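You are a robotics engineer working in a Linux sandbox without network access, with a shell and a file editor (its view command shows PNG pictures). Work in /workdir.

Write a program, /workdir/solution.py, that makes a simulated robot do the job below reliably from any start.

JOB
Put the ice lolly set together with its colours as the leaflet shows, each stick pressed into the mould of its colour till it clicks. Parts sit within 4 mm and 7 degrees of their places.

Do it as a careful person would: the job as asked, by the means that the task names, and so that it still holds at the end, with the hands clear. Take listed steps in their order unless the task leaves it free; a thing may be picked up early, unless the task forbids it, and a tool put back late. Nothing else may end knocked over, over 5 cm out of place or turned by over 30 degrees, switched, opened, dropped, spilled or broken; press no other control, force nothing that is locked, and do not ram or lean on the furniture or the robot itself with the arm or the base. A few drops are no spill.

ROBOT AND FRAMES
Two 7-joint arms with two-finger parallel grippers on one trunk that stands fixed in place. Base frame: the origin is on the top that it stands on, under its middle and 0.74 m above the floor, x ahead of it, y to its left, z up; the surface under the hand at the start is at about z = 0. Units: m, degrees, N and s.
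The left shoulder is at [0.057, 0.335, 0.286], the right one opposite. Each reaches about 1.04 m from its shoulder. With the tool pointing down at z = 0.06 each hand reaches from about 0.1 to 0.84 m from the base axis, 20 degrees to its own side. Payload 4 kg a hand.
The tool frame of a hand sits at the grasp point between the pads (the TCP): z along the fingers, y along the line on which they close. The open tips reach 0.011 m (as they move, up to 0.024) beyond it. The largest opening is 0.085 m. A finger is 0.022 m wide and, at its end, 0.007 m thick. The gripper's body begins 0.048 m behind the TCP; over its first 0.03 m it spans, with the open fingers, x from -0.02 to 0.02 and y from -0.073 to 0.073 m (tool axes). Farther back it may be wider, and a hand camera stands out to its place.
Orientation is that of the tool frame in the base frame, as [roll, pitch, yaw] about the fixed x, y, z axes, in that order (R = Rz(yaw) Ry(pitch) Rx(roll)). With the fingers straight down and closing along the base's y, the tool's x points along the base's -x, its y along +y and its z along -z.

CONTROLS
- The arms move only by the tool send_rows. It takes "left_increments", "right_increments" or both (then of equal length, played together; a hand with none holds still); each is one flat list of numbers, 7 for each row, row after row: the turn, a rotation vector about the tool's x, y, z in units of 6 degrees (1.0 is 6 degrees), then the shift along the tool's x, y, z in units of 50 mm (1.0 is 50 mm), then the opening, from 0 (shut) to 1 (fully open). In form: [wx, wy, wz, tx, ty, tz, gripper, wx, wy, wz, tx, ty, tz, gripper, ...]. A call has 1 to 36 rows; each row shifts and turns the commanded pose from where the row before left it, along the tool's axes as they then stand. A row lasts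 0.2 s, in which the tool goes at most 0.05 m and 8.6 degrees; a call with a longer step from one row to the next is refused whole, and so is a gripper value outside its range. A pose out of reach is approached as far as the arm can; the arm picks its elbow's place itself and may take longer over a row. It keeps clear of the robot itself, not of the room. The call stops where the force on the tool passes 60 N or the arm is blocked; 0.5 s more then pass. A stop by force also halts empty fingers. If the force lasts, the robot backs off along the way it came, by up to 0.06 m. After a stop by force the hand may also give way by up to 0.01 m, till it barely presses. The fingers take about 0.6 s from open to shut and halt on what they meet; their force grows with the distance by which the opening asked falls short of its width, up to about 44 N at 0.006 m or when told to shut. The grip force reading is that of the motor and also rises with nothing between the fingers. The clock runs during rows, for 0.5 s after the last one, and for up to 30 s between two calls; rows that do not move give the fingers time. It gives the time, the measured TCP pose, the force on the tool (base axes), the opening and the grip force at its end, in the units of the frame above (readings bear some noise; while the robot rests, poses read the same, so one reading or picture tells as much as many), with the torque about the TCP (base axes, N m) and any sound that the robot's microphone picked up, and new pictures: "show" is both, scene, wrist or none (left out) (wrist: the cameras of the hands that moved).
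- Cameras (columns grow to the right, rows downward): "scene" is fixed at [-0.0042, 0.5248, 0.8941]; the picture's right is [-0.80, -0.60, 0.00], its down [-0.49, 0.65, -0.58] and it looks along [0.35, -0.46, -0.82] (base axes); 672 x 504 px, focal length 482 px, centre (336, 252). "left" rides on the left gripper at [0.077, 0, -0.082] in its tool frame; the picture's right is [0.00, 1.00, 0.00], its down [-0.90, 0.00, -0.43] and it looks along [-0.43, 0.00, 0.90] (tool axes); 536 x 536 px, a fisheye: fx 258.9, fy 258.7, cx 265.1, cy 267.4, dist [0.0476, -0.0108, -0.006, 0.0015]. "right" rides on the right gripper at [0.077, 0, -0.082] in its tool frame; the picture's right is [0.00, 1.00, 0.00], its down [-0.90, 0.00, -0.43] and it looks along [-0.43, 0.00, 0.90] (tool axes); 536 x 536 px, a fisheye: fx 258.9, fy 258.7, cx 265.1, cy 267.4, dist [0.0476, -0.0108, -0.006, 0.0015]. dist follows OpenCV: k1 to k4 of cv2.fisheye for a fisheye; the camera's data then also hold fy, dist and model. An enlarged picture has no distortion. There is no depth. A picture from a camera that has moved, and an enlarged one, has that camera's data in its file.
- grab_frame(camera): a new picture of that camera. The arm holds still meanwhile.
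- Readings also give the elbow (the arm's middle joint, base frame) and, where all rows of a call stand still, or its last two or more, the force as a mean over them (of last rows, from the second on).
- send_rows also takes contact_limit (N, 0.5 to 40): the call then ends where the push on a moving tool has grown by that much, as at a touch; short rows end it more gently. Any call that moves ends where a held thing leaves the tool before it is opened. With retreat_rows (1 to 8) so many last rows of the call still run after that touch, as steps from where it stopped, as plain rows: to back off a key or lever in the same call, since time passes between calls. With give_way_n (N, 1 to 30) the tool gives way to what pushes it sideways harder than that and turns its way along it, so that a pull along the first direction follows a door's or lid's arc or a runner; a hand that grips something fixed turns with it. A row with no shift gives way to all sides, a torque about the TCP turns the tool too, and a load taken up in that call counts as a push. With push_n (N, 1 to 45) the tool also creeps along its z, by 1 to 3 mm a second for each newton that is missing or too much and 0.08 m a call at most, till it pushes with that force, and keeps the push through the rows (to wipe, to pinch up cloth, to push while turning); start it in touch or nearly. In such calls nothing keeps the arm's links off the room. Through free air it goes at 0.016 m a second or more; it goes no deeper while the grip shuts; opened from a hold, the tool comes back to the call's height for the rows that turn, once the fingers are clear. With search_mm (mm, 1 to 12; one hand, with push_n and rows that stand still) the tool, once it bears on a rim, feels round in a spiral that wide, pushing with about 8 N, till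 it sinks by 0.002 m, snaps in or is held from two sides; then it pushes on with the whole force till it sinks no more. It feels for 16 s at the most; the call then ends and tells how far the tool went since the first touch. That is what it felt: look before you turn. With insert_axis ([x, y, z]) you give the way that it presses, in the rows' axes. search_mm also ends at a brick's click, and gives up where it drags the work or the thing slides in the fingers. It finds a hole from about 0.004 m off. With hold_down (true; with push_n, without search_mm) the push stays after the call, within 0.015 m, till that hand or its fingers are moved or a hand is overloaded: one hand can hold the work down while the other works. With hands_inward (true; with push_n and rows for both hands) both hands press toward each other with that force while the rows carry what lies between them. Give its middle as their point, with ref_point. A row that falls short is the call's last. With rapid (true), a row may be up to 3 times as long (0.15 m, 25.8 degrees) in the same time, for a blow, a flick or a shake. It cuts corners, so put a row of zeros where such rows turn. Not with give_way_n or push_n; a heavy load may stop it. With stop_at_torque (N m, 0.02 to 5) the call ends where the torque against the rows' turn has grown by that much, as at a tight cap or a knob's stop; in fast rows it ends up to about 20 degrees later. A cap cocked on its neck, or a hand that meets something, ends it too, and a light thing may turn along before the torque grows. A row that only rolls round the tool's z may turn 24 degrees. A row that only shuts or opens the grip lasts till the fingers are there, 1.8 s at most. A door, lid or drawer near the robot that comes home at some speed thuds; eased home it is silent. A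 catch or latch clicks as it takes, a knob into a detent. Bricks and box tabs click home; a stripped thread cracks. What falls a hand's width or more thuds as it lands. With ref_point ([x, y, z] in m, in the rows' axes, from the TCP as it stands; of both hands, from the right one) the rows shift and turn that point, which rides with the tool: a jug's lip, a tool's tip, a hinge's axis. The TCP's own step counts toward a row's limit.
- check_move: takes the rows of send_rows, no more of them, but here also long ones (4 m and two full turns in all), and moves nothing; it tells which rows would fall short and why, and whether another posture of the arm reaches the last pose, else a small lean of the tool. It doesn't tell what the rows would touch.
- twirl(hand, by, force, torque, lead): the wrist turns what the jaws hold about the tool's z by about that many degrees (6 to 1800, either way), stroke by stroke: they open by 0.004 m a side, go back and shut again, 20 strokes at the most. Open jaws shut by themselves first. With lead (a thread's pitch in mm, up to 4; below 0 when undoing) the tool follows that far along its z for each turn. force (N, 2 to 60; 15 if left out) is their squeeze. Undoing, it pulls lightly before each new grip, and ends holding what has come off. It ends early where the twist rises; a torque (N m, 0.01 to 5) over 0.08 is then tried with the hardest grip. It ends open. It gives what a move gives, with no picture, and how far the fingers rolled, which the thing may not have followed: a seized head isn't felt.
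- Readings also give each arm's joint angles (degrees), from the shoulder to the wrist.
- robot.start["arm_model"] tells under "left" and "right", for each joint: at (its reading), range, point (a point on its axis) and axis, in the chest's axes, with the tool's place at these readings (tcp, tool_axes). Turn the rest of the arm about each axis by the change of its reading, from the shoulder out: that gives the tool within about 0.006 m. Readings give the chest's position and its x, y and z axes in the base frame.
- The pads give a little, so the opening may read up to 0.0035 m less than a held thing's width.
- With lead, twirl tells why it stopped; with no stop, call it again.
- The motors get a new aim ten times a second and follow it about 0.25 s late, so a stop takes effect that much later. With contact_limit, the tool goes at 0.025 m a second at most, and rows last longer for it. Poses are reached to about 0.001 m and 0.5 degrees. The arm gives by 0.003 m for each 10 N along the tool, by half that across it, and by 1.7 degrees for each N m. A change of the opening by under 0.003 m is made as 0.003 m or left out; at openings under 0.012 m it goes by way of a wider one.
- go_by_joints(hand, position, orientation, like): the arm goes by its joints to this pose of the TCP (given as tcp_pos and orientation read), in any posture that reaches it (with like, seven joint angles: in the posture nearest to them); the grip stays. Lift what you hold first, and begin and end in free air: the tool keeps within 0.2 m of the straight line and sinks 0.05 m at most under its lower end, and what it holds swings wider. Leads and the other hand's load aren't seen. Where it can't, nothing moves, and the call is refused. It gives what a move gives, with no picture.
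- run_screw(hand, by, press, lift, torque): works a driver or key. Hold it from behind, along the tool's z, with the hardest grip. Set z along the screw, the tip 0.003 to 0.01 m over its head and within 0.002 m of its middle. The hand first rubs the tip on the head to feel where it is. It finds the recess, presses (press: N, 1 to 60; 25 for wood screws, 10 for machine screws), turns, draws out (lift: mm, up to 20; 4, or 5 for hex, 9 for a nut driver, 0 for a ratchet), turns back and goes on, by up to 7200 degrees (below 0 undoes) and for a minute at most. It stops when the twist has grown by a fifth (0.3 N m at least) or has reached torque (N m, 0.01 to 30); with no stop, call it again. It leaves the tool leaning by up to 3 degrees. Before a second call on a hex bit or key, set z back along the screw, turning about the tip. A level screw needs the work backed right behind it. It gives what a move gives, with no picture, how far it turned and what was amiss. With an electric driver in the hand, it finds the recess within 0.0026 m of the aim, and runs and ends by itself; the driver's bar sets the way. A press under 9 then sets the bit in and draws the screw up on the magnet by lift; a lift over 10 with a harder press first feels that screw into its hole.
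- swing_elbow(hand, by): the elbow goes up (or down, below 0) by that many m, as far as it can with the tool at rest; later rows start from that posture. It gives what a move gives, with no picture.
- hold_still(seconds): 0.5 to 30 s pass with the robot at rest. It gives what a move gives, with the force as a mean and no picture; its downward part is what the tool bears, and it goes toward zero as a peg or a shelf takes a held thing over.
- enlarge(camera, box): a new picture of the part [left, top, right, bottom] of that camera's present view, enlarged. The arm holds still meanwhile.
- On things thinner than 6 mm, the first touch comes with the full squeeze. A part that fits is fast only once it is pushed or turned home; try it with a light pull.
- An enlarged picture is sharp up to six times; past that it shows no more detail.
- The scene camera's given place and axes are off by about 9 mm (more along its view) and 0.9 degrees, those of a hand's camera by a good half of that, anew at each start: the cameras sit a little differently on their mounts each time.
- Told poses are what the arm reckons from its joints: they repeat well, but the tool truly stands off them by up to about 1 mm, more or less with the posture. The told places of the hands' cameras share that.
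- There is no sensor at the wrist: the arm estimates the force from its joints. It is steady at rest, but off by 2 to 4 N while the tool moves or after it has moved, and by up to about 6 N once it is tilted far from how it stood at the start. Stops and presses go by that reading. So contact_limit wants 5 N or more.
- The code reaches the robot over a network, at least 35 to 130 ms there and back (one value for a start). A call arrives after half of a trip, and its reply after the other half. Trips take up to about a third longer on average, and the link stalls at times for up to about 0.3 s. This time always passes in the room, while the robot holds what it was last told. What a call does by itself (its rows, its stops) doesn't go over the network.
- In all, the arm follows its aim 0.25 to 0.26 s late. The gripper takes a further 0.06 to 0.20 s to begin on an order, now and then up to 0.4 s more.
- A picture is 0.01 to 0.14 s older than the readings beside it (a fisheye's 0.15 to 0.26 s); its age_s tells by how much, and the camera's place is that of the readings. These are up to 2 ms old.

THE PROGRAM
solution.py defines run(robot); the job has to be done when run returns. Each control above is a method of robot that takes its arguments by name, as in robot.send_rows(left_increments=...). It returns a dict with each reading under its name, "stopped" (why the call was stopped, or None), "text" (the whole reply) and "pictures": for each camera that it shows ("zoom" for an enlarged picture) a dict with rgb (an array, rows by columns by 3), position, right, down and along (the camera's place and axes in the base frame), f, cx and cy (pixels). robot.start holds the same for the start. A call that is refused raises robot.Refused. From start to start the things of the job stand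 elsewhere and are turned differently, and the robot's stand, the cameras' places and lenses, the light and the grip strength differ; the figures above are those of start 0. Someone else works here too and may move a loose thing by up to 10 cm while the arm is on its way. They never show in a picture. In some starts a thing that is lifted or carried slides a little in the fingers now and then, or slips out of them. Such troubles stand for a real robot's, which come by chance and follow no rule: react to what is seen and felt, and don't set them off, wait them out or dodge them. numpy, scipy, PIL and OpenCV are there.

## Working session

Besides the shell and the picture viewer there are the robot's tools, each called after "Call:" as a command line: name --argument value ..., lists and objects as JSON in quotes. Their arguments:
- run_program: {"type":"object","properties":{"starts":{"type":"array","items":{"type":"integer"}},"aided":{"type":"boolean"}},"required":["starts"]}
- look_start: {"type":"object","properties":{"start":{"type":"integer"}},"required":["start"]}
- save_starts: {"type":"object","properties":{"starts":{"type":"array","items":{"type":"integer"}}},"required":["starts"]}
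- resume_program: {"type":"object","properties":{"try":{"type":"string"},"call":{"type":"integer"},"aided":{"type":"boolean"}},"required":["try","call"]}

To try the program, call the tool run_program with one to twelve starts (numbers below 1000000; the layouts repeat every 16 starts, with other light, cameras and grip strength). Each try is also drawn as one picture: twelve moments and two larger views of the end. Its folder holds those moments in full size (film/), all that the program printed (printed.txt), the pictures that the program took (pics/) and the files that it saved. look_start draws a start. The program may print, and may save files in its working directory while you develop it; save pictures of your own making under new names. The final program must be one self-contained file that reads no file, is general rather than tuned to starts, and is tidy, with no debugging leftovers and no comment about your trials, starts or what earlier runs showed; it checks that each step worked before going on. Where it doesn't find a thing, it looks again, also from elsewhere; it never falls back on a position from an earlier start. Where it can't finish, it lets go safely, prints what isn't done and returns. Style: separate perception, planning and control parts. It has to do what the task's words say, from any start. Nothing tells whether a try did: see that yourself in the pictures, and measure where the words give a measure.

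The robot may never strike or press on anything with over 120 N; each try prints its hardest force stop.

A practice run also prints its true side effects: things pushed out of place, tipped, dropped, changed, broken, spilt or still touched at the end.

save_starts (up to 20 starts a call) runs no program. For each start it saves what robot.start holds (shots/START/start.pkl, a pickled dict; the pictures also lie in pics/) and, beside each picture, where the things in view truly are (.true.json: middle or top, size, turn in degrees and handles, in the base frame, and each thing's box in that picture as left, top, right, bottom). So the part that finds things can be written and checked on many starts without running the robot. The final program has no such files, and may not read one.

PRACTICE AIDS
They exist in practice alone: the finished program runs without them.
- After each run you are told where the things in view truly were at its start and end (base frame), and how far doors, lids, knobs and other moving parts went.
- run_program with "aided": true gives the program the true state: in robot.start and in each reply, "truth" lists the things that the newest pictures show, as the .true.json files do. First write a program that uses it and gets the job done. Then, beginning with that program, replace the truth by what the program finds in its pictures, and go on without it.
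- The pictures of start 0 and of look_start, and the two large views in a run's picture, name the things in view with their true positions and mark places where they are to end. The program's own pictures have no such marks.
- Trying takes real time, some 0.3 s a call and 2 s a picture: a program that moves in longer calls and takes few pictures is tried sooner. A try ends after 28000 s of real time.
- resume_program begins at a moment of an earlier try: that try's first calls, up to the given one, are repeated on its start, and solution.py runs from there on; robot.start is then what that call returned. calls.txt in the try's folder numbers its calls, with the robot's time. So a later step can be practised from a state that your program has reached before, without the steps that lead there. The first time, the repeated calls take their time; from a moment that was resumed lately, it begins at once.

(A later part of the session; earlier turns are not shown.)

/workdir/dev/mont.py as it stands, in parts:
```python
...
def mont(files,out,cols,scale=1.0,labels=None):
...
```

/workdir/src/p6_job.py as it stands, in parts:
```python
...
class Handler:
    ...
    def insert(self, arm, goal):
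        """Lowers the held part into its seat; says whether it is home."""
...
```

```bash
cd /workdir; cat src/p5_control.py src/p6_job.py
```

```text
# ======================================================================================
# Control
# ======================================================================================

TOUCH = 6.0


class Arm:
    """One arm with its gripper and camera. `readings` is shared by both arms."""

    def __init__(self, robot, hand, readings):
        self.robot, self.hand, self.readings = robot, hand, readings
        self.mount = Slack(.006, .6)
        self.asked_opening = 1.0
        self.load, self.grip = None, None

    @property
    def pose(self):
        pose = moved(*self.readings[f'{self.hand}_tcp_pos'])
        pose[:3, :3] = Rotation.from_euler(
            'xyz', self.readings[f'{self.hand}_orientation'], degrees=True).as_matrix()
        return pose

    @property
    def joints(self):
        return np.array(self.readings[f'{self.hand}_joint angles'])

    @property
    def width(self):
        return min(max(self.readings[f'{self.hand}_gripper_width'], 0.0), WIDEST)

    def body(self):
        """The hand with what it holds, in the tool frame."""
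        load = self.load.kind.solid.placed(inverse(self.grip.pose)) if self.load else Boxes()
        return gripper(self.width) + load

    def grips(self, width):
        """Whether the shut fingers stand as far apart as a thing of that width holds them."""
        return max(.0015, width - .006) < self.width < width + .006

    def _note(self, reply):
        self.readings.update({key: value for key, value in reply.items() if key != 'pictures'})
        if self.load:
            self.load.pose = self.pose @ inverse(self.grip.pose)
            if self.width < max(.0015, self.grip.width - .008):
                dropped, self.load, self.grip = self.load, None, None
                dropped.lost = True
                raise Trouble(f'the {dropped.name} slipped out of the {self.hand} hand')
        return reply

    def _send(self, steps, **options):
        rows = [float(number) for step in steps for number in (*step, self.asked_opening)]
        return self._note(self.robot.send_rows(**{f'{self.hand}_increments': rows}, **options))

    def travel(self, stop):
        """Goes by the joints to a stop."""
        orientation = Rotation.from_matrix(stop.pose[:3, :3]).as_euler('xyz', degrees=True)
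        try:
            self._note(self.robot.go_by_joints(hand=self.hand, position=stop.pose[:3, 3].tolist(),
                                               orientation=orientation.tolist(), like=stop.joints.tolist()))
        except self.robot.Refused as refusal:
            raise Trouble(f'the {self.hand} arm refuses a way: {refusal}') from refusal
        if difference(self.pose, stop.pose)[0] > .02:
            raise Trouble(f'the {self.hand} arm was stopped on its way')

    def glide(self, target, stride=0.02, **options):
        """Goes straight to a pose, by a stride in each row."""
        way = inverse(self.pose) @ target
        turn = rotation_vector(way)
        count = min(36, math.ceil(max(length(way[:3, 3]) / stride, math.degrees(length(turn)) / 5, 1)))
        steps = [(*np.degrees(turn / count) / 6,
                  *Rotation.from_rotvec(-turn * row / count).apply(way[:3, 3]) / count / .05)
                 for row in range(count)]
        return self._send(steps, **options)

    def settle(self, target, tolerance=0.0003):
        """Glides to a pose, and again until the readings agree with it."""
        for _ in range(4):
            distance, angle = difference(self.pose, target)
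            if distance < tolerance and angle < 1000 * tolerance:
                break
            self.glide(target)
        if difference(self.pose, target)[0] > .004:
            raise Trouble(f'the {self.hand} arm does not get where it should')

    def feel(self, target, force=TOUCH, stride=.004):
        """Glides slowly to a pose, but only till the hand meets a force."""
        return self.glide(target, stride, contact_limit=force)

    def wriggle(self, force):
        """Presses straight down while feeling round for the way in."""
        return self._send([np.zeros(6)] * 2, push_n=force, search_mm=4, insert_axis=(-self.pose[2, :3]).tolist())

    def open(self, width):
        self.load, self.grip = None, None
        self.asked_opening = min(width / WIDEST, 1.0)
        self._send([np.zeros(6)])

    def shut(self):
        self.asked_opening = 0.0
        self._send([np.zeros(6)] * 2)

    def hold(self, thing, pose):
        """Notes that the fingers hold a thing, which now has that pose."""
        self.load, thing.pose = thing, pose
        self.grip = Grip(inverse(pose) @ self.pose, self.width, self.width, 0)

    def picture(self):
        return self.robot.grab_frame(camera=self.hand)['pictures'][self.hand]


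class Body:
    """Both arms, each moved along planned ways."""

    def __init__(self, robot, things):
        readings = dict(robot.start)
        self.arms = {hand: Arm(robot, hand, readings) for hand in SIDE}
        self.planner = Planner(robot.start, self.arms, things)

    def go(self, arm, stop):
        if difference(arm.pose, stop.pose)[0] > .002 or np.abs(arm.joints - stop.joints).max() > 10:
            for waypoint in self.planner.route(arm.hand, stop):
                arm.travel(waypoint)

    def park(self, arm):
        self.go(arm, self.planner.parking[arm.hand])

    def go_alone(self, arm, stop):
        self.park(self.arms[OTHER[arm.hand]])
        self.go(arm, stop)

    def view(self, arm, picture=None):
        blockers = STAND + gripper(arm.width).placed(arm.pose) + self.planner.arm_boxes(OTHER[arm.hand])
        return View(picture or arm.picture(), arm.mount, blockers)


# ======================================================================================
# The job
# ======================================================================================

# From where the left hand first looks round, and its wrist's roll there; the right one mirrors it.
LOOKOUTS = ((.47, .24, .37, 120), (.45, -.02, .37, 40), (.25, .22, .36, -40), (.22, -.02, .33, -120))
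# How far above its seat each kind of part first meets what takes it.
ENTRIES = {END: .010, RACK: .011, MOULD: .049, STICK: .056}


class Scout:
    """Moves the hands' cameras about to find things."""

    def __init__(self, body, scene):
        self.body, self.scene, self.planner = body, scene, body.planner
        self.table = None

    def look_round(self, start):
        """Views of the whole table from high above."""
        body = self.body
        views = [body.view(arm, start['pictures'][hand]) for hand, arm in body.arms.items()]
        for arm in body.arms.values():
            arm.glide(moved(z=max(LOOKOUTS[0][2] - arm.pose[2, 3], 0)) @ arm.pose, .04)
        self.planner.choose_parking(0)
        for hand in ('right', 'left'):
            arm = body.arms[hand]
            for x, y, z, roll in LOOKOUTS:
                place = np.array([x, SIDE[hand] * y, z])
                way = place - self.planner.linkages[hand].shoulder
                yaw = math.degrees(math.atan2(way[1], way[0])) + 180 - SIDE[hand] * roll
                stop = self.planner.best_stop(hand, [pointing_down(place, yaw)])
                if stop:
                    body.go_alone(arm, stop)
                    views.append(body.view(arm))
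            body.park(arm)
            views.append(body.view(arm))
        return views

    def look_at(self, point, height=.2, count=2):
        """Views of a point from several sides, by whichever hand is better placed."""
        views = []
        for hand in sorted(SIDE, key=lambda hand: (self.body.arms[hand].load is not None,
                                                   length(point - self.body.arms[hand].pose[:3, 3]))):
            while len(views) < count:
                stop = self.planner.viewpoint(hand, point, height, [view.pose[:3, 3] for view in views])
                if stop is None:
                    break
                arm = self.body.arms[hand]
                if arm.load is None and arm.width < WIDEST - .005:
                    self.body.go_alone(arm, stop)
                    arm.open(WIDEST)
                self.body.go_alone(arm, stop)
                views.append(self.body.view(arm))
        return views

    def survey(self, start):
        """Finds everything; returns the colours of the six places as the leaflet shows them."""
        scene = self.scene
        views = self.look_round(start)
        scene.find_landmarks(views)
        self.table = table_grid(views)
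        for thing in scene.landmarks:
            if thing.lost:
                self.locate(thing, views)
        self.planner.choose_parking(60)
        for part in scene.parts:
            if part.lost:
                scene.find(part, views, scene.SURE)
        for part in scene.parts:
            if part.lost:
                self.locate(part, views)
        for _ in range(3):
            order = scene.colour_order(views)
            if order:
                return order
            views = self.look_at(apply(scene.leaflet.pose, KEY_PATCHES.mean(0) - [0, .06, 0]))
        raise Trouble('the colours on the leaflet cannot be made out')

    def locate(self, thing, views):
        """Looks where a thing seems to be, else where least was seen; adds what it sees to the views."""
        scene, points = self.scene, self.table[0]
        remoteness = 1.0 if thing.pose is None else 1 + (length(points[:, :2] - thing.core[:2]) / .1) ** 2
        for gone in [part for part in scene.parts if part.seated] if thing.seated else [thing]:
            gone.pose = None
        tried = np.zeros(len(points))
        for attempt in range(14):
            fit = scene.best_fit(thing, views, anywhere=attempt > 1) if views else None
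            spot = apply(fit.pose, thing.kind.core) if fit and fit.quality > .2 else None
            seen = spot is not None and exposure(views, spot[None], fit.others)[0]
            if spot is not None and fit.quality > (scene.GOOD if seen > 4 else scene.SURE) and seen > .6:
                scene.note(thing, fit.pose)
                return
            if spot is None or seen > 8 or tried[length(points - spot).argmin()] > 1.5:
                boxes = scene.others(thing)
                covered = (STAND + boxes).distances(points + .01 * UP).min(1) < .012
                need = (exposure(views, points + .01 * UP, boxes) + .05 + 2 * tried) * remoteness
                spot = points[np.where(covered, np.inf, need).argmin()]
            tried += np.exp(-(length(points[:, :2] - spot[:2]) / .08) ** 2)
            views += self.look_at(spot, .24 if thing.kind.cell < .005 else .3)
        raise Trouble(f'the {thing.name} is nowhere to be seen')

    def find_lost(self):
        views = []
        for thing in self.scene.things:
            if thing.lost:
                self.locate(thing, views)

    def look(self, arm):
        """A view from where the hand is, in which all things nearby have to be where they were."""
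        scene, view = self.scene, self.body.view(arm)
        loads = [other.load for other in self.body.arms.values()]
        absent = scene.absent([thing for thing in scene.things
                               if thing not in loads and (thing is scene.anchor or not thing.seated)], view)
        for thing in absent:
            thing.lost = True
        if absent:
            raise Trouble(f'the {absent[0].name} is not where it was')
        return view


class Handler:
    """Picks parts up, passes them from hand to hand, and puts them in their places."""

    def __init__(self, body, scene, scout):
        self.body, self.scene, self.scout, self.planner = body, scene, scout, body.planner

    def close_in(self, arm, part, grip):
        """Takes the last step to a part and shuts the fingers on it; else backs off."""
        target = part.pose @ grip.pose
        arm.feel(target)
        if difference(arm.pose, target)[0] < .005:
            arm.shut()
            if arm.grips(grip.width):
                return
        arm.open(grip.opening)
        arm.glide(arm.pose @ moved(z=-BACK_OFF))
        raise Trouble(f'the {arm.hand} hand missed the {part.name}')

    def pick(self, part, visit):
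        arm, grip, scene = self.body.arms[visit.hand], visit.grip, self.scene
        arm.open(grip.opening)
        self.body.go_alone(arm, visit.stop)
        views = []
        for back in (BACK_OFF / 2, BACK_OFF / 5):
            views.append(self.scout.look(arm))
            fit = scene.refit(part, views)
            if fit.quality < scene.FAIR:
                part.lost = True
                raise Trouble(f'the {part.name} does not lie as it seemed')
            part.pose = fit.pose
            if not self.planner.visits(arm.hand, part, part.pose, [grip], False)[0]:
                raise Trouble(f'the {part.name} needs another grip')
            arm.settle(part.pose @ grip.pose @ moved(z=-back), .0006)
        self.close_in(arm, part, grip)
        arm.hold(part, part.pose)
        arm.glide(moved(z=PICK_LIFT) @ arm.pose, .015)

    def check_hold(self, arm, views, spread=PINCHED):
        """Sees how the part really sits in the fingers."""
        fit = self.scene.held_fit(arm.load, arm.pose, views, spread)
        if fit.quality < self.scene.FAIR:
            raise Trouble(f'it is unclear how the {arm.load.name} sits in the {arm.hand} hand')
        arm.hold(arm.load, fit.pose)

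    def hand_over(self, part, handover):
        body, grip = self.body, handover.taking.grip
        taker, giver = body.arms[handover.taking.hand], body.arms[OTHER[handover.taking.hand]]
        body.go_alone(giver, handover.stop)
        taker.open(grip.opening)
        body.go(taker, handover.taking.stop)
        views = [body.view(giver)]
        for back in (BACK_OFF / 2, BACK_OFF / 5):
            views.append(body.view(taker))
            self.check_hold(giver, views, ASKEW)
            if not self.planner.hands_fit(giver.grip, grip, .002):
                raise Trouble(f'the {part.name} has shifted in the {giver.hand} hand')
            taker.settle(part.pose @ grip.pose @ moved(z=-back), .0006)
        self.close_in(taker, part, grip)
        taker.hold(part, part.pose)
        giver.open(giver.width + HANDOVER_SLACK)
        giver.glide(giver.pose @ moved(z=-BACK_OFF))

    def aim(self, arm, goal):
        """Looks at the held part and at its seat; returns the goal as it now appears."""
        scene, part, view = self.scene, arm.load, self.scout.look(arm)
        self.check_hold(arm, [view])
        fit = scene.refit(scene.anchor, [view])
        if fit.quality > scene.FAIR:
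            scene.note(scene.anchor, fit.pose)
        seat = scene.base.pose @ part.seat
        if part.kind is STICK:
            mould = scene.moulds[part.colour]
            fit = scene.fitted(mould, mould.pose, [view], SEATED)
            if fit.quality > scene.FAIR:
                seat[:2, 3] = apply(fit.pose, MOULD_HEIGHT * UP)[:2]
        goal = nearest_twin(seat, goal)
        if not self.planner.visits(arm.hand, part, goal, [arm.grip], True)[0]:
            raise Trouble(f'the {part.name} cannot go in as it is held')
        return goal

    def insert(self, arm, goal):
        """Lowers the held part into its seat; says whether it is home."""
        part = arm.load

        def gap():
            return part.pose[2, 3] - goal[2, 3]

        arm.feel(moved(z=-.004) @ goal @ arm.grip.pose)
        if gap() > (.004 if part.kind is not STICK else .012):
            arm.wriggle(10)
            arm.feel(moved(z=-.004 - gap()) @ arm.pose)
        if part.kind is not STICK:
            return gap() < .004
        return gap() < .012 and any('click' in arm.feel(moved(z=-.02) @ arm.pose, force, .002)['text']
                                    for force in (25, 38))

    def let_go(self, arm):
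        arm.open(arm.width + RELEASE_SLACK)
        arm.glide(arm.pose @ moved(z=-BACK_OFF))

    def fit_in(self, part, visit):
        arm, goal, entry, scene = self.body.arms[visit.hand], visit.pose, ENTRIES[part.kind], self.scene
        self.body.go_alone(arm, visit.stop)
        for rise in (.025, .008, .003):
            goal = self.aim(arm, goal)
            arm.settle(moved(z=entry + rise) @ goal @ arm.grip.pose)
        if not self.insert(arm, goal):
            arm.glide(moved(z=goal[2, 3] + PLACE_LIFT - part.pose[2, 3]) @ arm.pose, .01)
            raise Trouble(f'the {part.name} did not go home')
        self.let_go(arm)
        part.seated, part.pose = True, scene.base.pose @ part.seat
        if not scene.in_place(part, [self.body.view(arm)]):
            part.seated, part.lost = False, True
            raise Trouble(f'the {part.name} does not sit in its place')

    def lay_down(self, part, visit):
        arm = self.body.arms[visit.hand]
        self.body.go_alone(arm, visit.stop)
        self.check_hold(arm, [self.scout.look(arm)], ASKEW)
        arm.settle(moved(z=.012) @ visit.pose @ arm.grip.pose, .001)
        arm.feel(moved(z=-.002) @ visit.pose @ arm.grip.pose, stride=.002)
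        self.let_go(arm)
        part.pose = visit.pose


class Job:
    """Builds the set in the leaflet's order."""

    def __init__(self, robot):
        self.robot, self.scene = robot, Scene()
        self.body = Body(robot, self.scene.things)
        self.planner = self.body.planner
        self.scout = Scout(self.body, self.scene)
        self.handler = Handler(self.body, self.scene, self.scout)

    def bring(self, part, goals, put):
        """Works step by step, planning anew each time, till `put` has left the part at a goal."""
        shunned = []
        for _ in range(16):
            plan = None
            try:
                self.scout.find_lost()
                plan = self.planner.transfer(part, goals(), shunned)
                if plan is None:
                    return False
                if plan.picking:
                    self.handler.pick(part, plan.picking)
                elif plan.handover:
                    self.handler.hand_over(part, plan.handover)
                else:
                    put(part, plan.placing)
                    return True
            except Trouble as trouble:
                print(f'Trying again: {trouble}.')
                if plan and plan.picking:
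                    shunned.append(plan.picking)
        raise Trouble(f'the {part.name} keeps going wrong')

    def set_aside(self, part):
        return self.bring(part, lambda: self.planner.free_places(part, self.scout.table), self.handler.lay_down)

    def install(self, part):
        scene = self.scene

        def goals():
            return [scene.base.pose @ part.seat @ twin for twin in (np.eye(4), HALF_TURN)]

        for _ in range(4):
            for loose in scene.lying_on_stand():
                if loose is not part:
                    self.set_aside(loose)
            if self.bring(part, goals, self.handler.fit_in):
                return
            if not self.set_aside(part):
                break
        raise Trouble(f'there is no way to bring the {part.name} to its place')

    def build(self):
        sequence = self.scene.assign_seats(self.scout.survey(self.robot.start))
        for part in sequence:
            self.install(part)

    def finish(self):
        for arm in self.body.arms.values():
            self.body.park(arm)


def run(robot):
    job = Job(robot)
    try:
        job.build()
    except Trouble as trouble:
        print(f'Giving up: {trouble}.')
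    job.finish()
    missing = [part.name for part in job.scene.parts if not part.seated]
    print(f'Not done: {", ".join(missing)}.' if missing else 'The set is put together.')
```

```bash
cd /workdir; cat dev/dbg.py dev/lib.py dev/mont.py dev/build.py; ls runs runs/011_start0 | head -120
```

```text
# ---- development harness ----
import pickle, time, traceback
_LOG = open('log.txt', 'w'); _T0 = time.time(); _N = [0]; _STATE = {}
np.set_printoptions(precision=1, suppress=True, linewidth=200)
def log(*a):
    print('%5.0f' % _STATE.get('t', 0), *a, file=_LOG, flush=True)
def _ps(p):
    return '(%.1f %.1f %.1f|%.1f %.1f %.1f)' % (*(p[:3, 3] * 1e3), *Rotation.from_matrix(p[:3, :3]).as_euler('xyz', degrees=True))
def _draw(view, fits):
    im = np.clip(view.image, 0, 255).astype(np.uint8)
    im = cv2.resize(im, None, fx=2, fy=2, interpolation=cv2.INTER_CUBIC)
    for f in fits:
        p, w = outline(view, f.thing.kind, f.pose, 5)
        if len(p):
            for q, h in zip(view.pixels(p), view.hidden(p, f.others)):
                if view.framing(q): cv2.circle(im, tuple(int(z) for z in ((q + .5) * 2 - .5) * 16), 16, (0, 255, 255) if h else (255, 0, 255), -1, cv2.LINE_AA, 4)
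    return im
class _Robot:
    def __init__(s, r): s.r, s.start, s.Refused, s.n = r, r.start, r.Refused, 0
    def __getattr__(s, name):
        def call(**k):
            try: rep = getattr(s.r, name)(**k)
            except s.r.Refused as e:
                log('  REFUSED', name, str(e)[:200]); raise
            s.n += 1; _STATE['t'] = rep.get('time_s', _STATE.get('t', 0))
            h = k.get('hand') or k.get('camera') or ('left' if 'left_increments' in k else 'right')
            opts = {a: b for a, b in k.items() if a in ('contact_limit', 'push_n', 'search_mm')}
            heard = [l for l in rep['text'].split('\n') if 'heard' in l]
            if name != 'grab_frame' and (opts or heard or rep.get('stopped') or _STATE.get('all')):
                log('   #%d' % s.n, name[:4], h[0], opts, np.array(rep[h + '_tcp_pos']) * 1e3, 'F', np.array(rep[h + '_contact_force']), 'w%.1f' % (rep[h + '_gripper_width'] * 1e3), (rep.get('stopped') or '')[:110], *heard)
            if 'search_mm' in k: log('     ', rep['text'][:400].replace('\n', ' / '))
            _STATE['n'] = s.n
            return rep
        return call
def _wrap(cls, name, before=None, after=None):
    old = getattr(cls, name)
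    def new(self, *a, **k):
        t = time.process_time()
        if before: before(self, *a, **k)
        r = old(self, *a, **k)
        if after: after(self, r, time.process_time() - t, *a, **k)
        return r
    setattr(cls, name, new)
def _view(self, v, dt, arm, picture=None):
    _N[0] += 1; v.no = _N[0]; v.fits = []; _STATE['views'].append(v)
    for w in _STATE['views'][:-3]:
        _flush(w)
    _STATE['views'] = _STATE['views'][-3:]
    pickle.dump(dict(told=v.told, focus=v.focus, centre=v.centre, distortion=v.distortion, mount=v.mount.shift, hand=arm.hand, tool=arm.pose, width=arm.width,
                     blockers=(v.blockers.poses, v.blockers.halves), image=cv2.imencode('.png', np.clip(v.image + .5, 0, 255).astype(np.uint8))[1], load=arm.load and arm.load.name,
                     things={t.name: (t.pose, t.seated) for t in _STATE['scene'].things}, joints={h: a.joints for h, a in self.arms.items()}), _STATE['vf']); _STATE['vf'].flush()
def _flush(v):
    if v.fits: cv2.imwrite('v%03d.jpg' % v.no, _draw(v, v.fits)[..., ::-1], [1, 80])
def _fit(tag):
    def after(self, f, dt, *a, **k):
        if f is None: return log('  ', tag, a[0].name, 'none %.1fs' % dt)
        f.views[-1].fits.append(f)
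        d = difference(f.pose, f.pivot @ f.from_pivot)
        log('  ', tag, f.thing.name, 'v%d' % f.views[-1].no, 'q%.2f n%d' % (f.quality, len(f.misses)), _ps(f.pose), 'shift', f.shift * [1e3, 1e3, 1e3, 57.3, 57.3, 57.3], '%.1fs' % dt if dt > .5 else '')
    return after
_STATE['views'] = []; _STATE['vf'] = open('views.pkl', 'wb')
_wrap(Body, 'view', after=_view)
_wrap(Scene, 'refit', after=_fit('refit')); _wrap(Scene, 'held_fit', after=_fit('held')); _wrap(Scene, 'best_fit', after=_fit('best'))
_old_fitted = Scene.fitted
def _fitted(self, thing, pose, views, spread=RESTING, *a):
    f = _old_fitted(self, thing, pose, views, spread, *a)
    if spread[0] in (SEATED[0], 2 * SEATED[0]): _fit('seated')(self, f, 0)
    if a and a[0] == (8, 5, 3, 2) and len(f.misses) > 40 and f.shown > .5 and f.quality < .4: _fit('DOUBT')(self, f, 0)
    return f
Scene.fitted = _fitted
def _pinch(th, g):
    return min(range(len(th.kind.pinches)), key=lambda i: abs(th.kind.pinches[i].width - g.width) + length(g.pose[:3, 3] - th.kind.pinches[i].point) / 10)
def _vs(th, v):
    return v and '%s p%d lean%.0f pen%.0f' % (v.hand, _pinch(th, v.grip), angle_between((v.pose @ v.grip.pose)[:3, 2], -UP), v.grip.penalty)
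_wrap(Planner, 'transfer', after=lambda s, p, dt, th, *a: log('PLAN #%d' % _STATE['n'], th.name, p and ('%.1f' % p.cost, _vs(th, p.picking), p.handover and _vs(th, p.handover.taking), _vs(th, p.placing)), '%.1fs' % dt))
_wrap(Scout, 'look_at', before=lambda s, p, *a, **k: log(' look_at', p * 1e3))
_wrap(Scout, 'locate', before=lambda s, t, *a, **k: log('LOCATE', t.name))
_wrap(Handler, 'insert', before=lambda s, arm, goal: log('  insert', _ps(arm.load.pose), 'goal', _ps(goal)), after=lambda s, r, dt, arm, goal: log('  inserted', r, (arm.load.pose[:3, 3] - goal[:3, 3]) * 1e3))
_wrap(Scene, 'calibrate', after=lambda s, r, dt, views: log('  calibrated', [m.shift * [1e3, 1e3, 1e3, 57.3, 57.3, 57.3] for m in {v.mount for v in views}]))
_print = print
def print(*a, **k):
    if not k: log('PRINT', *a)
    _print(*a, **k)
_run = run
_wrap(Scene, '__init__', after=lambda s, *a: _STATE.update(scene=s))
def run(robot):
    try:
        _run(_Robot(robot))
    except Exception:
        log(traceback.format_exc()); _print(traceback.format_exc()[-600:])
    for v in _STATE['views']: _flush(v)
    log('END real %.0f cpu %.0f' % (time.time() - _T0, time.process_time()))
import glob,pickle,json,sys,time
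sys.path.insert(0,'/workdir/dev')
from mont import mont
for f in sorted(glob.glob('/workdir/src/p*.py')): exec(compile(open(f).read(),f,'exec'))
def tool(r,h):
    T=moved(*r[h+'_tcp_pos']);T[:3,:3]=Rotation.from_euler('xyz',r[h+'_orientation'],degrees=True).as_matrix();return T
PAL=np.array([[60,110,105],[0,200,200],[0,0,0],[128,128,128],[255,255,255],[190,150,100],[255,0,0],[255,130,0],[255,255,0],[0,220,0],[0,60,255],[170,0,220]],np.uint8)
def draw(view,fits,scale=1,crop=None):
    im=cv2.resize(np.clip(view.image,0,255).astype(np.uint8),None,fx=scale,fy=scale,interpolation=cv2.INTER_CUBIC)
    for f in fits:
        p,w=outline(view,f.thing.kind,f.pose,3)
        if not len(p): continue
        hid=view.hidden(p,f.others)
        for q,h in zip(view.pixels(p),hid):
            if view.framing(q): cv2.circle(im,tuple(int(z) for z in ((q+.5)*scale-.5)*16),10+2*scale,(0,255,255) if h else (255,0,255),-1,cv2.LINE_AA,4)
    return im
KINDS={'base':BASE,'end':END,'rack':RACK,'mould':MOULD,'stick':STICK}
CENTRE={'base':.0075,'end':.028,'rack':.0135,'mould':.04,'stick':-.010}
def true_pose(t):
    k=t['name'].split()[-1]
    return moved(*t['centre'])@turned('z',t['yaw'])@turned('x',t['tilt'])@moved(z=-CENTRE[k])
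def truths(s):
    out={}
    for c in ('scene','left','right'):
        for t in json.load(open(f'/workdir/shots/{s%16}/pics/000_{c}.true.json'))['things']: out[(t['name'],tuple(t['centre']))]=t
    return list(out.values())
def survey(s):
    S=pickle.load(open(glob.glob(f'/workdir/runs/0[01][09]_start{s}/survey.pkl')[0],'rb'))
    start=pickle.load(open(f'/workdir/shots/{s}/start.pkl','rb'))
    R=dict(start);arms={h:Arm(None,h,R) for h in ('left','right')};P=Planner(start,arms,[]);V=[]
    for d in S:
        R.update(d['R']);h=d['hand']
        v=View(d['pic'],arms[h].mount,STAND+gripper(arms[h].width).placed(arms[h].pose)+P.arm_boxes(OTHER[h]));v.tag=d['tag'];v.hand=h;v.pic=d['pic'];V.append(v)
    return V,arms,P
def true_things(s):
    out=[]
    for t in truths(s):
        w=t['name'].split();k=KINDS[w[-1]];th=Thing(k,{'base':'white','rack':'white','end':'grey'}.get(w[-1],w[0]));th.pose=true_pose(t);th.truth=t;out.append(th)
    return out
def err(a,b,kind):
    c=moved(z=CENTRE[kind.name])
    return min((difference(a@c,b@r@c) for r in (np.eye(4),HALF_TURN)),key=lambda d:d[1])
import sys
from PIL import Image, ImageDraw
def mont(files,out,cols,scale=1.0,labels=None):
    ims=[Image.open(f).convert('RGB') if isinstance(f,str) else Image.fromarray(f) for f in files]
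    w=int(max(i.width for i in ims)*scale);h=int(max(i.height for i in ims)*scale)
    rows=(len(ims)+cols-1)//cols
    M=Image.new('RGB',(w*cols,h*rows))
    for k,i in enumerate(ims):
        i=i.resize((int(i.width*scale),int(i.height*scale)),Image.LANCZOS)
        d=ImageDraw.Draw(i); d.text((3,3),str(labels[k] if labels else k),fill=(255,255,0))
        M.paste(i,((k%cols)*w,(k//cols)*h))
    M.save(out)
if __name__=='__main__':
    mont(sys.argv[4:],sys.argv[1],int(sys.argv[2]),float(sys.argv[3]))
import glob,sys
s=''.join(open(f).read() for f in sorted(glob.glob('/workdir/src/p*.py')))
for extra in sys.argv[1:]: s+='\n\n'+open(f'/workdir/dev/{extra}.py').read()
open('/workdir/solution.py','w').write(s)
compile(s,'solution.py','exec');print(len(s.splitlines()),'lines')
runs:
002_start1
003_start3
004_start2
005_start2
006_start2
007_start2
008_start2
009_start0
009_start1
009_start2
009_start3
009_start4
009_start5
009_start6
009_start7
010_start10
010_start11
010_start12
010_start13
010_start14
010_start15
010_start8
010_start9
011_start0
011_start2

runs/011_start0:
calls.txt
film
film.png
log.txt
pics
printed.txt
solution.py
v012.jpg
v013.jpg
v014.jpg
v015.jpg
v016.jpg
v017.jpg
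v018.jpg
v019.jpg
v020.jpg
v021.jpg
v022.jpg
v023.jpg
v024.jpg
v025.jpg
v026.jpg
v027.jpg
v028.jpg
v029.jpg
v030.jpg
v031.jpg
v032.jpg
v033.jpg
v034.jpg
v035.jpg
v036.jpg
v037.jpg
v038.jpg
v039.jpg
v040.jpg
v041.jpg
v042.jpg
v043.jpg
v044.jpg
v045.jpg
v046.jpg
v047.jpg
v048.jpg
v049.jpg
v050.jpg
v051.jpg
v052.jpg
v053.jpg
v054.jpg
v055.jpg
v056.jpg
v057.jpg
v058.jpg
v059.jpg
v060.jpg
v061.jpg
v062.jpg
v063.jpg
v067.jpg
v068.jpg
v069.jpg
v070.jpg
v071.jpg
v072.jpg
v073.jpg
v074.jpg
v075.jpg
v076.jpg
v077.jpg
v078.jpg
v079.jpg
v080.jpg
v081.jpg
v082.jpg
v083.jpg
v084.jpg
v085.jpg
v086.jpg
v087.jpg
v088.jpg
v089.jpg
v090.jpg
v091.jpg
v092.jpg
v093.jpg
v094.jpg
v095.jpg
v096.jpg
v097.jpg
v098.jpg
v099.jpg
```

```bash
cd /workdir; grep -n -m1 "PLAN.*mould" runs/011_start0/log.txt; awk '/PLAN.*mould/{f=1} f' runs/011_start0/log.txt | cut -c1-190 | head -70
```

```text
90:  256 PLAN #151 orange mould ('1.5', 'left p1 lean0 pen0', None, 'left p1 lean0 pen0') 0.1s
  256 PLAN #151 orange mould ('1.5', 'left p1 lean0 pen0', None, 'left p1 lean0 pen0') 0.1s
  263    refit orange mould v34 q0.75 n135 (382.0 511.1 -1.3|0.2 -0.0 22.2) shift [-0.4  1.  -1.3  0.2  0.  -0.1] 
  266    refit orange mould v35 q0.79 n300 (382.0 510.9 -1.7|0.2 -0.1 21.8) shift [-0.  -0.2 -1.7  0.2  0.  -0.3] 
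  270    #163 send l {'contact_limit': 6.0} [381.9 510.7  81. ] F [ 1.4  0.  -0.2] w67.5 
  273 PLAN #165 orange mould ('0.7', None, None, 'left p1 lean0 pen0') 0.1s
  282    held orange mould v36 q0.61 n197 (347.5 120.8 122.8|4.8 0.9 76.6) shift [-1.4 -1.1  2.2 -0.9 -4.6 -0.2] 
  282    refit rack v36 q0.87 n348 (325.5 128.1 50.5|0.0 0.0 -103.1) shift [ 2.2  1.7  0.5 -0.  -0.   0.3] 
  287    held orange mould v37 q0.67 n201 (365.2 120.4 79.2|-4.9 -1.2 76.4) shift [ 0.2  0.5  0.2  1.  -7.2  0.2] 
  287    refit rack v37 q0.87 n310 (324.6 127.3 51.3|0.0 -0.0 -103.1) shift [-1.  -0.9  1.3 -0.  -0.  -0.1] 
  290    held orange mould v38 q0.67 n196 (355.7 119.3 61.2|-0.2 0.1 76.8) shift [-1.1 -0.4 -4.3 -0.2  0.2  0. ] 
  290    refit rack v38 q0.88 n356 (325.5 127.7 50.4|0.1 0.0 -103.2) shift [ 0.9  0.4  0.4  0.  -0.1 -0.1] 
  291   insert (358.1 120.0 57.1|-0.2 0.1 76.8) goal (357.6 120.2 5.0|0.0 0.0 76.8)
  295    #181 send l {'contact_limit': 6.0} [358.5 119.2  88.4] F [-1.5  0.9  1.9] w45.6 
  295   inserted True [-0.8  0.4 -3.6]
  297    seated orange mould v39 q0.69 n112 (355.3 123.0 5.5|-1.7 1.1 -103.9) shift [-0.9  1.3  0.5  1.5  1.3 -0.7] 
  297 PLAN #184 red mould ('2.2', 'right p0 lean15 pen0', None, 'right p0 lean15 pen0') 0.1s
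  310    refit red mould v40 q0.75 n120 (273.2 367.8 -1.6|-0.0 0.0 109.6) shift [-1.  -1.3 -1.6 -0.  -0.  -1.2] 
  314    refit red mould v41 q0.84 n265 (273.6 368.2 -1.1|-0.0 0.0 109.7) shift [ 0.4  0.3 -1.1  0.  -0.   0.1] 
  319    #199 send r {'contact_limit': 6.0} [274.5 363.9  83.2] F [ 0.8 -1.2  0.8] w47.6 
  322 PLAN #201 red mould ('1.2', None, None, 'right p0 lean15 pen0') 0.1s
  324    held red mould v42 q0.68 n158 (372.7 178.7 123.4|-2.2 2.8 76.4) shift [-1.6 -1.7  1.4 -2.  -2.7 -0.1] 
  324    refit rack v42 q0.78 n221 (323.2 129.1 50.9|0.0 -0.1 -103.1) shift [-2.2  1.4  0.9 -0.1  0.   0.1] 
  328    held red mould v43 q0.73 n158 (370.2 185.2 77.0|-0.1 0.4 77.0) shift [-0.5 -0.   0.9 -0.7 -0.4 -0.2] 
  328    refit rack v43 q0.77 n212 (323.5 127.0 50.1|-0.0 0.0 -103.2) shift [ 0.2 -2.1  0.1  0.   0.  -0.1] 
  332    held red mould v44 q0.74 n158 (370.5 184.2 61.1|0.3 -0.0 77.2) shift [-0.2 -0.1 -0.  -0.1  0.2 -0.1] 
  332    refit rack v44 q0.82 n206 (323.0 126.9 50.1|-0.0 0.0 -103.4) shift [-0.5 -0.   0.1  0.   0.  -0.2] 
  335   insert (370.8 183.7 56.9|-0.1 -0.3 76.7) goal (370.3 183.5 5.0|0.0 0.0 76.6)
  336    #218 send r {'contact_limit': 6.0} [371.6 180.4 138.1] F [-0.9 -0.3  2. ] w25.5 stopped in row 4 (right hand): the force on the tool changed by as much as was asked; the commanded p
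  353    #219 send r {'push_n': 10, 'search_mm': 4} [369.1 180.2 137.5] F [ 0.7 -5.   7.6] w25.5 
  353       time_s: 353.4 / left_tcp_pos: [0.2097, 0.5898, 0.4001] / left_orientation: [179.8, -0.1, 59.7] / left_contact_force: [1.2, 0.0, 0.2] / left_mean force: [1.17, -0.05, 0.23] / left
  354    #220 send r {'contact_limit': 6.0} [368.6 180.5 137.5] F [-1.8 -0.9  2.2] w25.5 stopped in row 3 (right hand): the force on the tool changed by as much as was asked; the commanded p
  354   inserted False [-0.6  1.6 45.3]
  357 PRINT Trying again: the red mould did not go home.
  357 PLAN #221 red mould ('1.2', None, None, 'right p0 lean18 pen0') 0.1s
  358    held red mould v45 q0.70 n158 (370.3 184.4 125.4|0.1 -0.1 76.6) shift [ 0.4 -0.1 -0.3  0.   0.2 -0. ] 
  358    refit rack v45 q0.87 n209 (323.3 129.1 50.2|-0.0 0.0 -103.0) shift [0.4 2.2 0.2 0.  0.  0.3] 
  361    held red mould v46 q0.70 n158 (369.8 185.5 77.7|0.2 0.3 76.9) shift [-0.2 -0.1  0.5 -0.  -0.1  0.1] 
  361    refit rack v46 q0.82 n225 (323.0 129.0 50.0|-0.0 0.1 -103.1) shift [-0.3 -0.2 -0.   0.1  0.  -0.1] 
  365    held red mould v47 q0.72 n157 (369.6 184.4 61.7|0.7 0.1 77.2) shift [-0.1  0.5  0.3  0.1 -0.1 -0.2] 
  365    refit rack v47 q0.83 n213 (322.5 129.0 50.2|-0.0 0.0 -103.0) shift [-0.5  0.1  0.2  0.   0.   0. ] 
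  368   insert (370.1 186.3 56.5|-0.2 -0.1 77.1) goal (369.5 185.9 5.0|0.0 0.0 77.0)
  370    #238 send r {'contact_limit': 6.0} [369.8 182.6 138. ] F [-0.2 -0.5  0.5] w25.5 stopped in row 4 (right hand): the force on the tool changed by as much as was asked; the commanded p
  387    #239 send r {'push_n': 10, 'search_mm': 4} [368.5 179.5 137.1] F [ 2.8 -1.4  5.8] w25.5 
  387       time_s: 386.6 / left_tcp_pos: [0.2097, 0.5898, 0.4001] / left_orientation: [179.8, -0.1, 59.7] / left_contact_force: [1.1, -0.1, 0.1] / left_mean force: [1.1, -0.05, 0.18] / left
  388    #240 send r {'contact_limit': 6.0} [368.5 180.4 137.4] F [-0.4 -1.5  1.7] w25.5 stopped in row 3 (right hand): the force on the tool changed by as much as was asked; the commanded p
  388   inserted False [ 0.5 -0.2 44.8]
  390 PRINT Trying again: the red mould did not go home.
  390 PLAN #241 red mould ('1.2', None, None, 'right p0 lean18 pen0') 0.1s
  391    held red mould v48 q0.67 n158 (368.6 186.9 125.2|0.3 -0.4 76.6) shift [-0.2 -0.5 -0.1 -0.1  0.3  0.2] 
  391    refit rack v48 q0.84 n210 (322.7 129.1 50.2|-0.0 0.0 -103.1) shift [ 0.2  0.   0.2  0.   0.  -0.1] 
  395    held red mould v49 q0.72 n157 (370.1 185.2 79.9|-0.0 0.2 77.0) shift [ 0.1 -0.  -0.2  0.  -0.2  0.1] 
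  395    refit rack v49 q0.81 n226 (322.8 128.8 50.2|-0.0 0.1 -103.2) shift [ 0.2 -0.3  0.2  0.1  0.  -0. ] 
  400    held red mould v50 q0.73 n158 (369.6 184.2 61.8|0.2 0.5 76.7) shift [ 0.   0.2  0.2 -0.2 -0.2  0. ] 
  400    refit rack v50 q0.83 n213 (322.3 128.7 50.2|-0.0 0.0 -103.1) shift [-0.5 -0.1  0.2  0.  -0.   0. ] 
  403   insert (370.0 185.3 57.1|0.1 -0.0 77.2) goal (369.5 185.5 5.0|0.0 0.0 76.9)
  404    #258 send r {'contact_limit': 6.0} [370.6 182.6 137.8] F [ 0.7 -0.2  0.7] w25.5 stopped in row 5 (right hand): the force on the tool changed by as much as was asked; the commanded p
  422    #259 send r {'push_n': 10, 'search_mm': 4} [369.2 184.7 137.7] F [ 1.8 -4.3  9. ] w25.5 
  422       time_s: 421.6 / left_tcp_pos: [0.2097, 0.5898, 0.4002] / left_orientation: [179.8, -0.1, 59.7] / left_contact_force: [1.2, 0.0, 0.2] / left_mean force: [1.19, -0.06, 0.14] / left
  423    #260 send r {'contact_limit': 6.0} [369.5 185.9 137.8] F [-0.2 -0.3  1.9] w25.5 stopped in row 3 (right hand): the force on the tool changed by as much as was asked; the commanded p
  423   inserted False [ 0.7  4.5 45.3]
  425 PRINT Trying again: the red mould did not go home.
  425 PLAN #261 red mould ('1.2', None, None, 'right p0 lean18 pen0') 0.1s
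  426    held red mould v51 q0.69 n158 (369.7 185.8 126.2|0.1 -0.5 77.2) shift [ 0.1  0.3 -0.3  0.3  0.5 -0. ] 
  426    refit rack v51 q0.86 n210 (322.9 128.8 50.7|-0.0 0.0 -103.1) shift [0.6 0.1 0.7 0.  0.  0. ] 
  430    held red mould v52 q0.74 n158 (369.8 184.4 79.3|0.1 0.2 77.0) shift [-0.4 -0.1 -0.1 -0.2 -0.4  0.1] 
  430    refit rack v52 q0.85 n220 (322.7 128.9 50.4|-0.0 0.1 -103.1) shift [-0.2  0.1  0.4  0.1  0.  -0. ] 
  433    held red mould v53 q0.71 n158 (369.2 186.0 62.8|0.1 -0.0 77.1) shift [ 0.3 -0.3 -0.1  0.1  0.2 -0.1] 
  433    refit rack v53 q0.81 n209 (322.7 128.8 50.5|-0.0 0.0 -103.1) shift [-0.  -0.1  0.5  0.   0.   0.1] 
  436   insert (369.0 185.4 56.5|0.0 0.3 76.9) goal (369.8 185.7 5.0|0.0 0.0 76.9)
  438    #278 send r {'contact_limit': 6.0} [370.3 183.1 138.2] F [ 0.6 -1.3  1.8] w25.5 stopped in row 4 (right hand): the force on the tool changed by as much as was asked; the commanded p
```

```bash
cd /workdir; python dev/mont.py /tmp/m.png 2 0.75 runs/011_start0/v042.jpg runs/011_start0/v044.jpg runs/011_start0/v038.jpg runs/011_start0/v039.jpg; ls runs/011_start0/pics | head -5;  ls runs/011_start0/pics | wc -l; ls runs/011_start0/film; cat runs/011_start0/printed.txt | tail -20
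```

```text
000_left.json
000_left.png
000_right.json
000_right.png
000_scene.json
278
00_0s.png
01_31s.png
02_105s.png
03_148s.png
04_213s.png
05_267s.png
06_387s.png
07_522s.png
08_727s.png
09_899s.png
10_1203s.png
11_1310s.png
Trying again: the red mould does not sit in its place.
Trying again: the yellow mould did not go home.
Trying again: the blue mould did not go home.
Trying again: the green mould did not go home.
Trying again: the green mould did not go home.
Trying again: the green mould did not go home.
Trying again: the green mould did not go home.
Trying again: the green mould did not go home.
Trying again: the green mould did not go home.
Trying again: the green mould did not go home.
Trying again: the green mould did not go home.
Trying again: the green mould did not go home.
Trying again: the green mould did not go home.
Trying again: the green mould did not go home.
Trying again: the green mould did not go home.
Trying again: the green mould did not go home.
Trying again: the green mould did not go home.
Trying again: the green mould did not go home.
Giving up: the green mould keeps going wrong.
Not done: green mould, purple mould, red stick, orange stick, yellow stick, green stick, blue stick, purple stick.
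```

View /tmp/m.png

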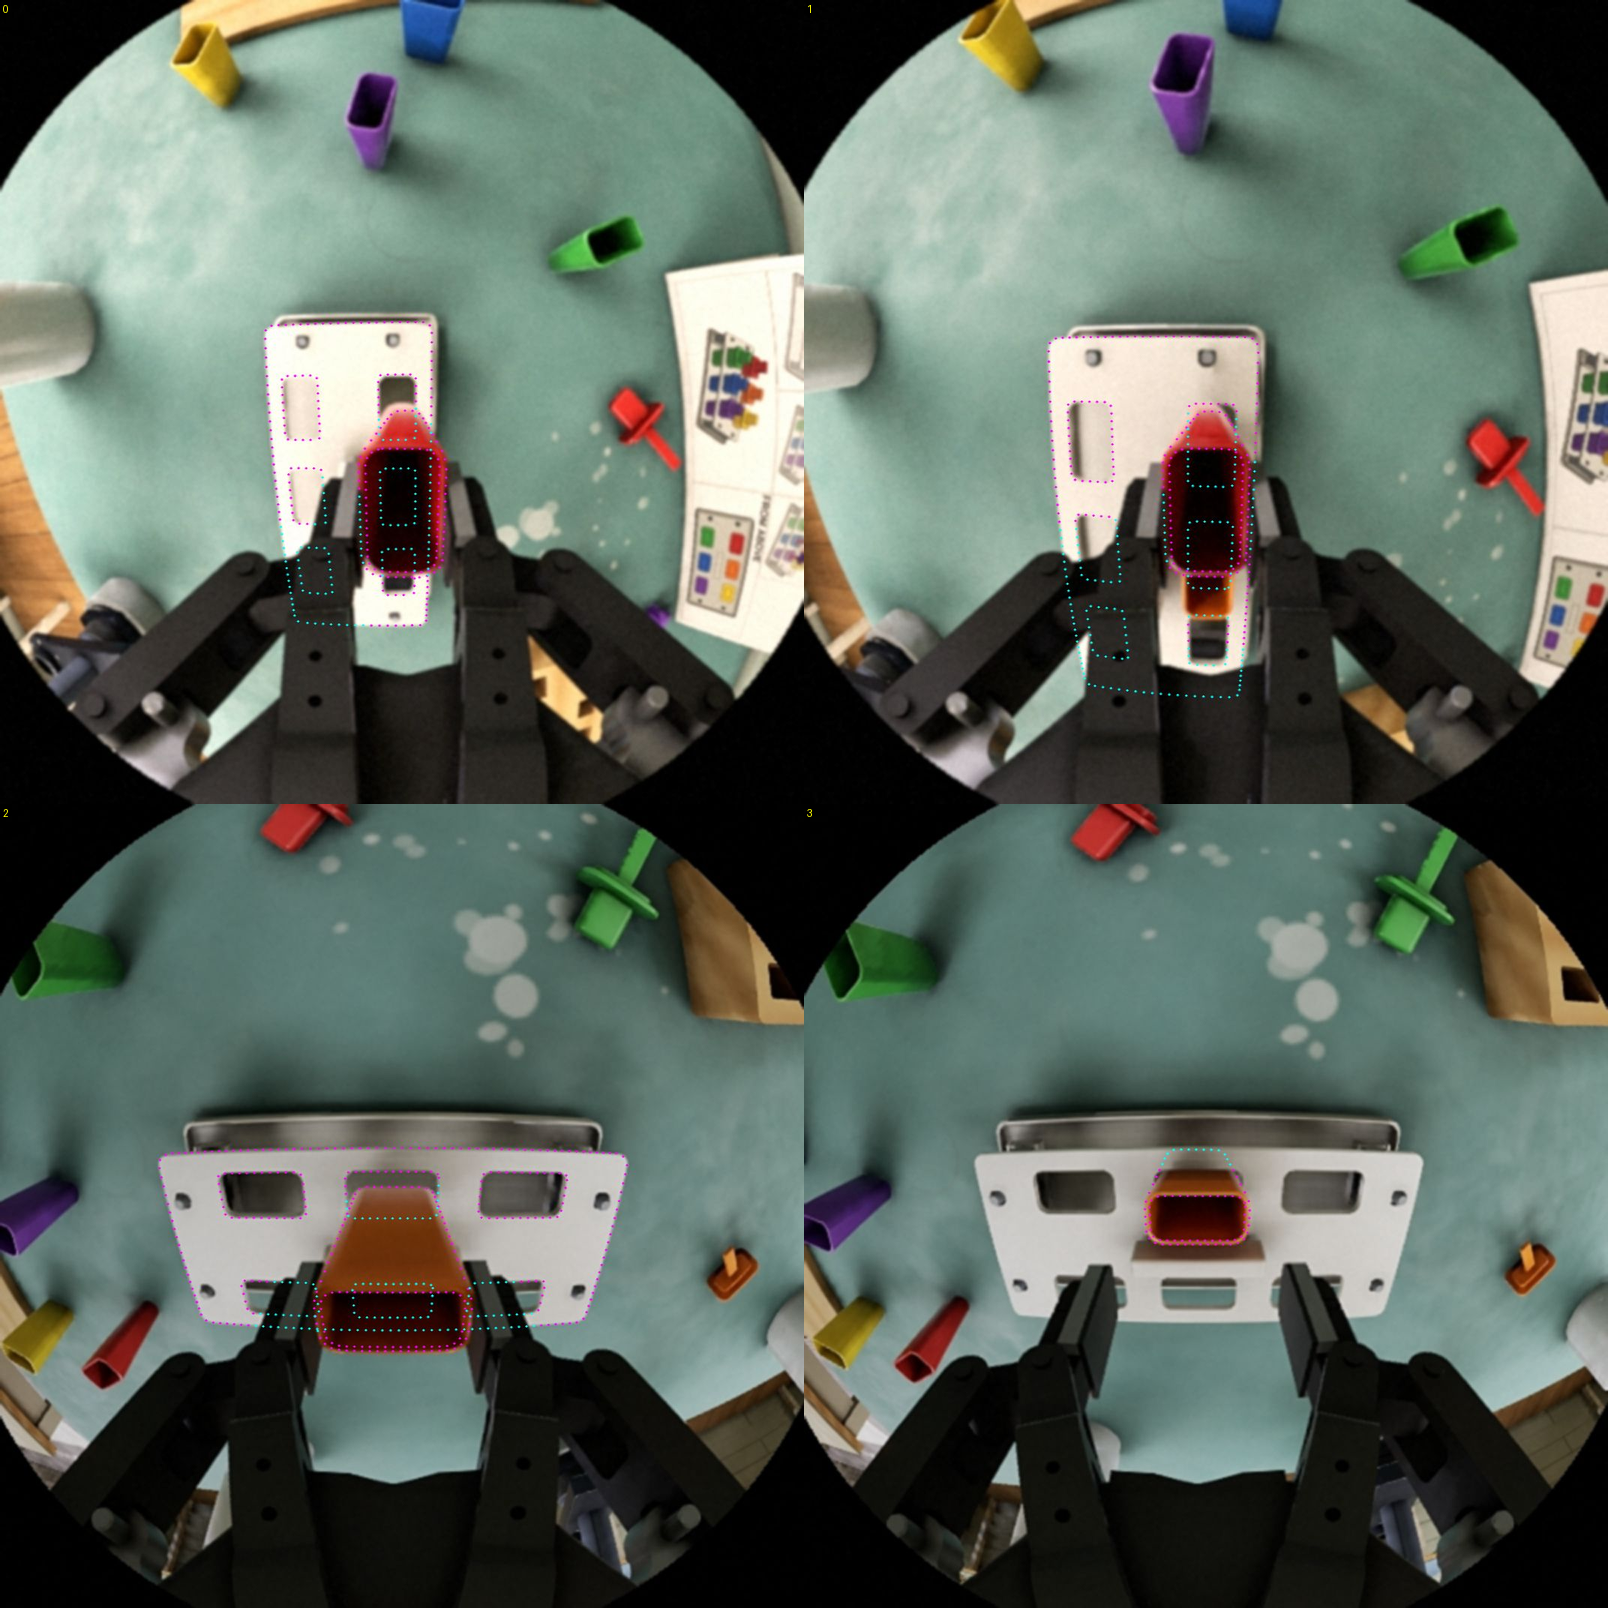

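```bash
cd /workdir; cat > /tmp/c1.py <<'E'
import sys,cv2,numpy as np
sys.path.insert(0,'/workdir/dev')
from mont import mont
run=sys.argv[1];x0,y0,x1,y1=map(int,sys.argv[2].split(','));cols=int(sys.argv[3]);sc=float(sys.argv[4])
ims=[cv2.imread(f'/workdir/runs/{run}/v{int(n):03d}.jpg')[y0:y1,x0:x1,::-1].copy() for n in sys.argv[5:]]
mont(ims,'/tmp/m.png',cols,sc,sys.argv[5:])
E
cp /tmp/c1.py dev/crop.py; python dev/crop.py 011_start0 420,480,660,820 3 2 42 44 47
```

```text
(no output)
```

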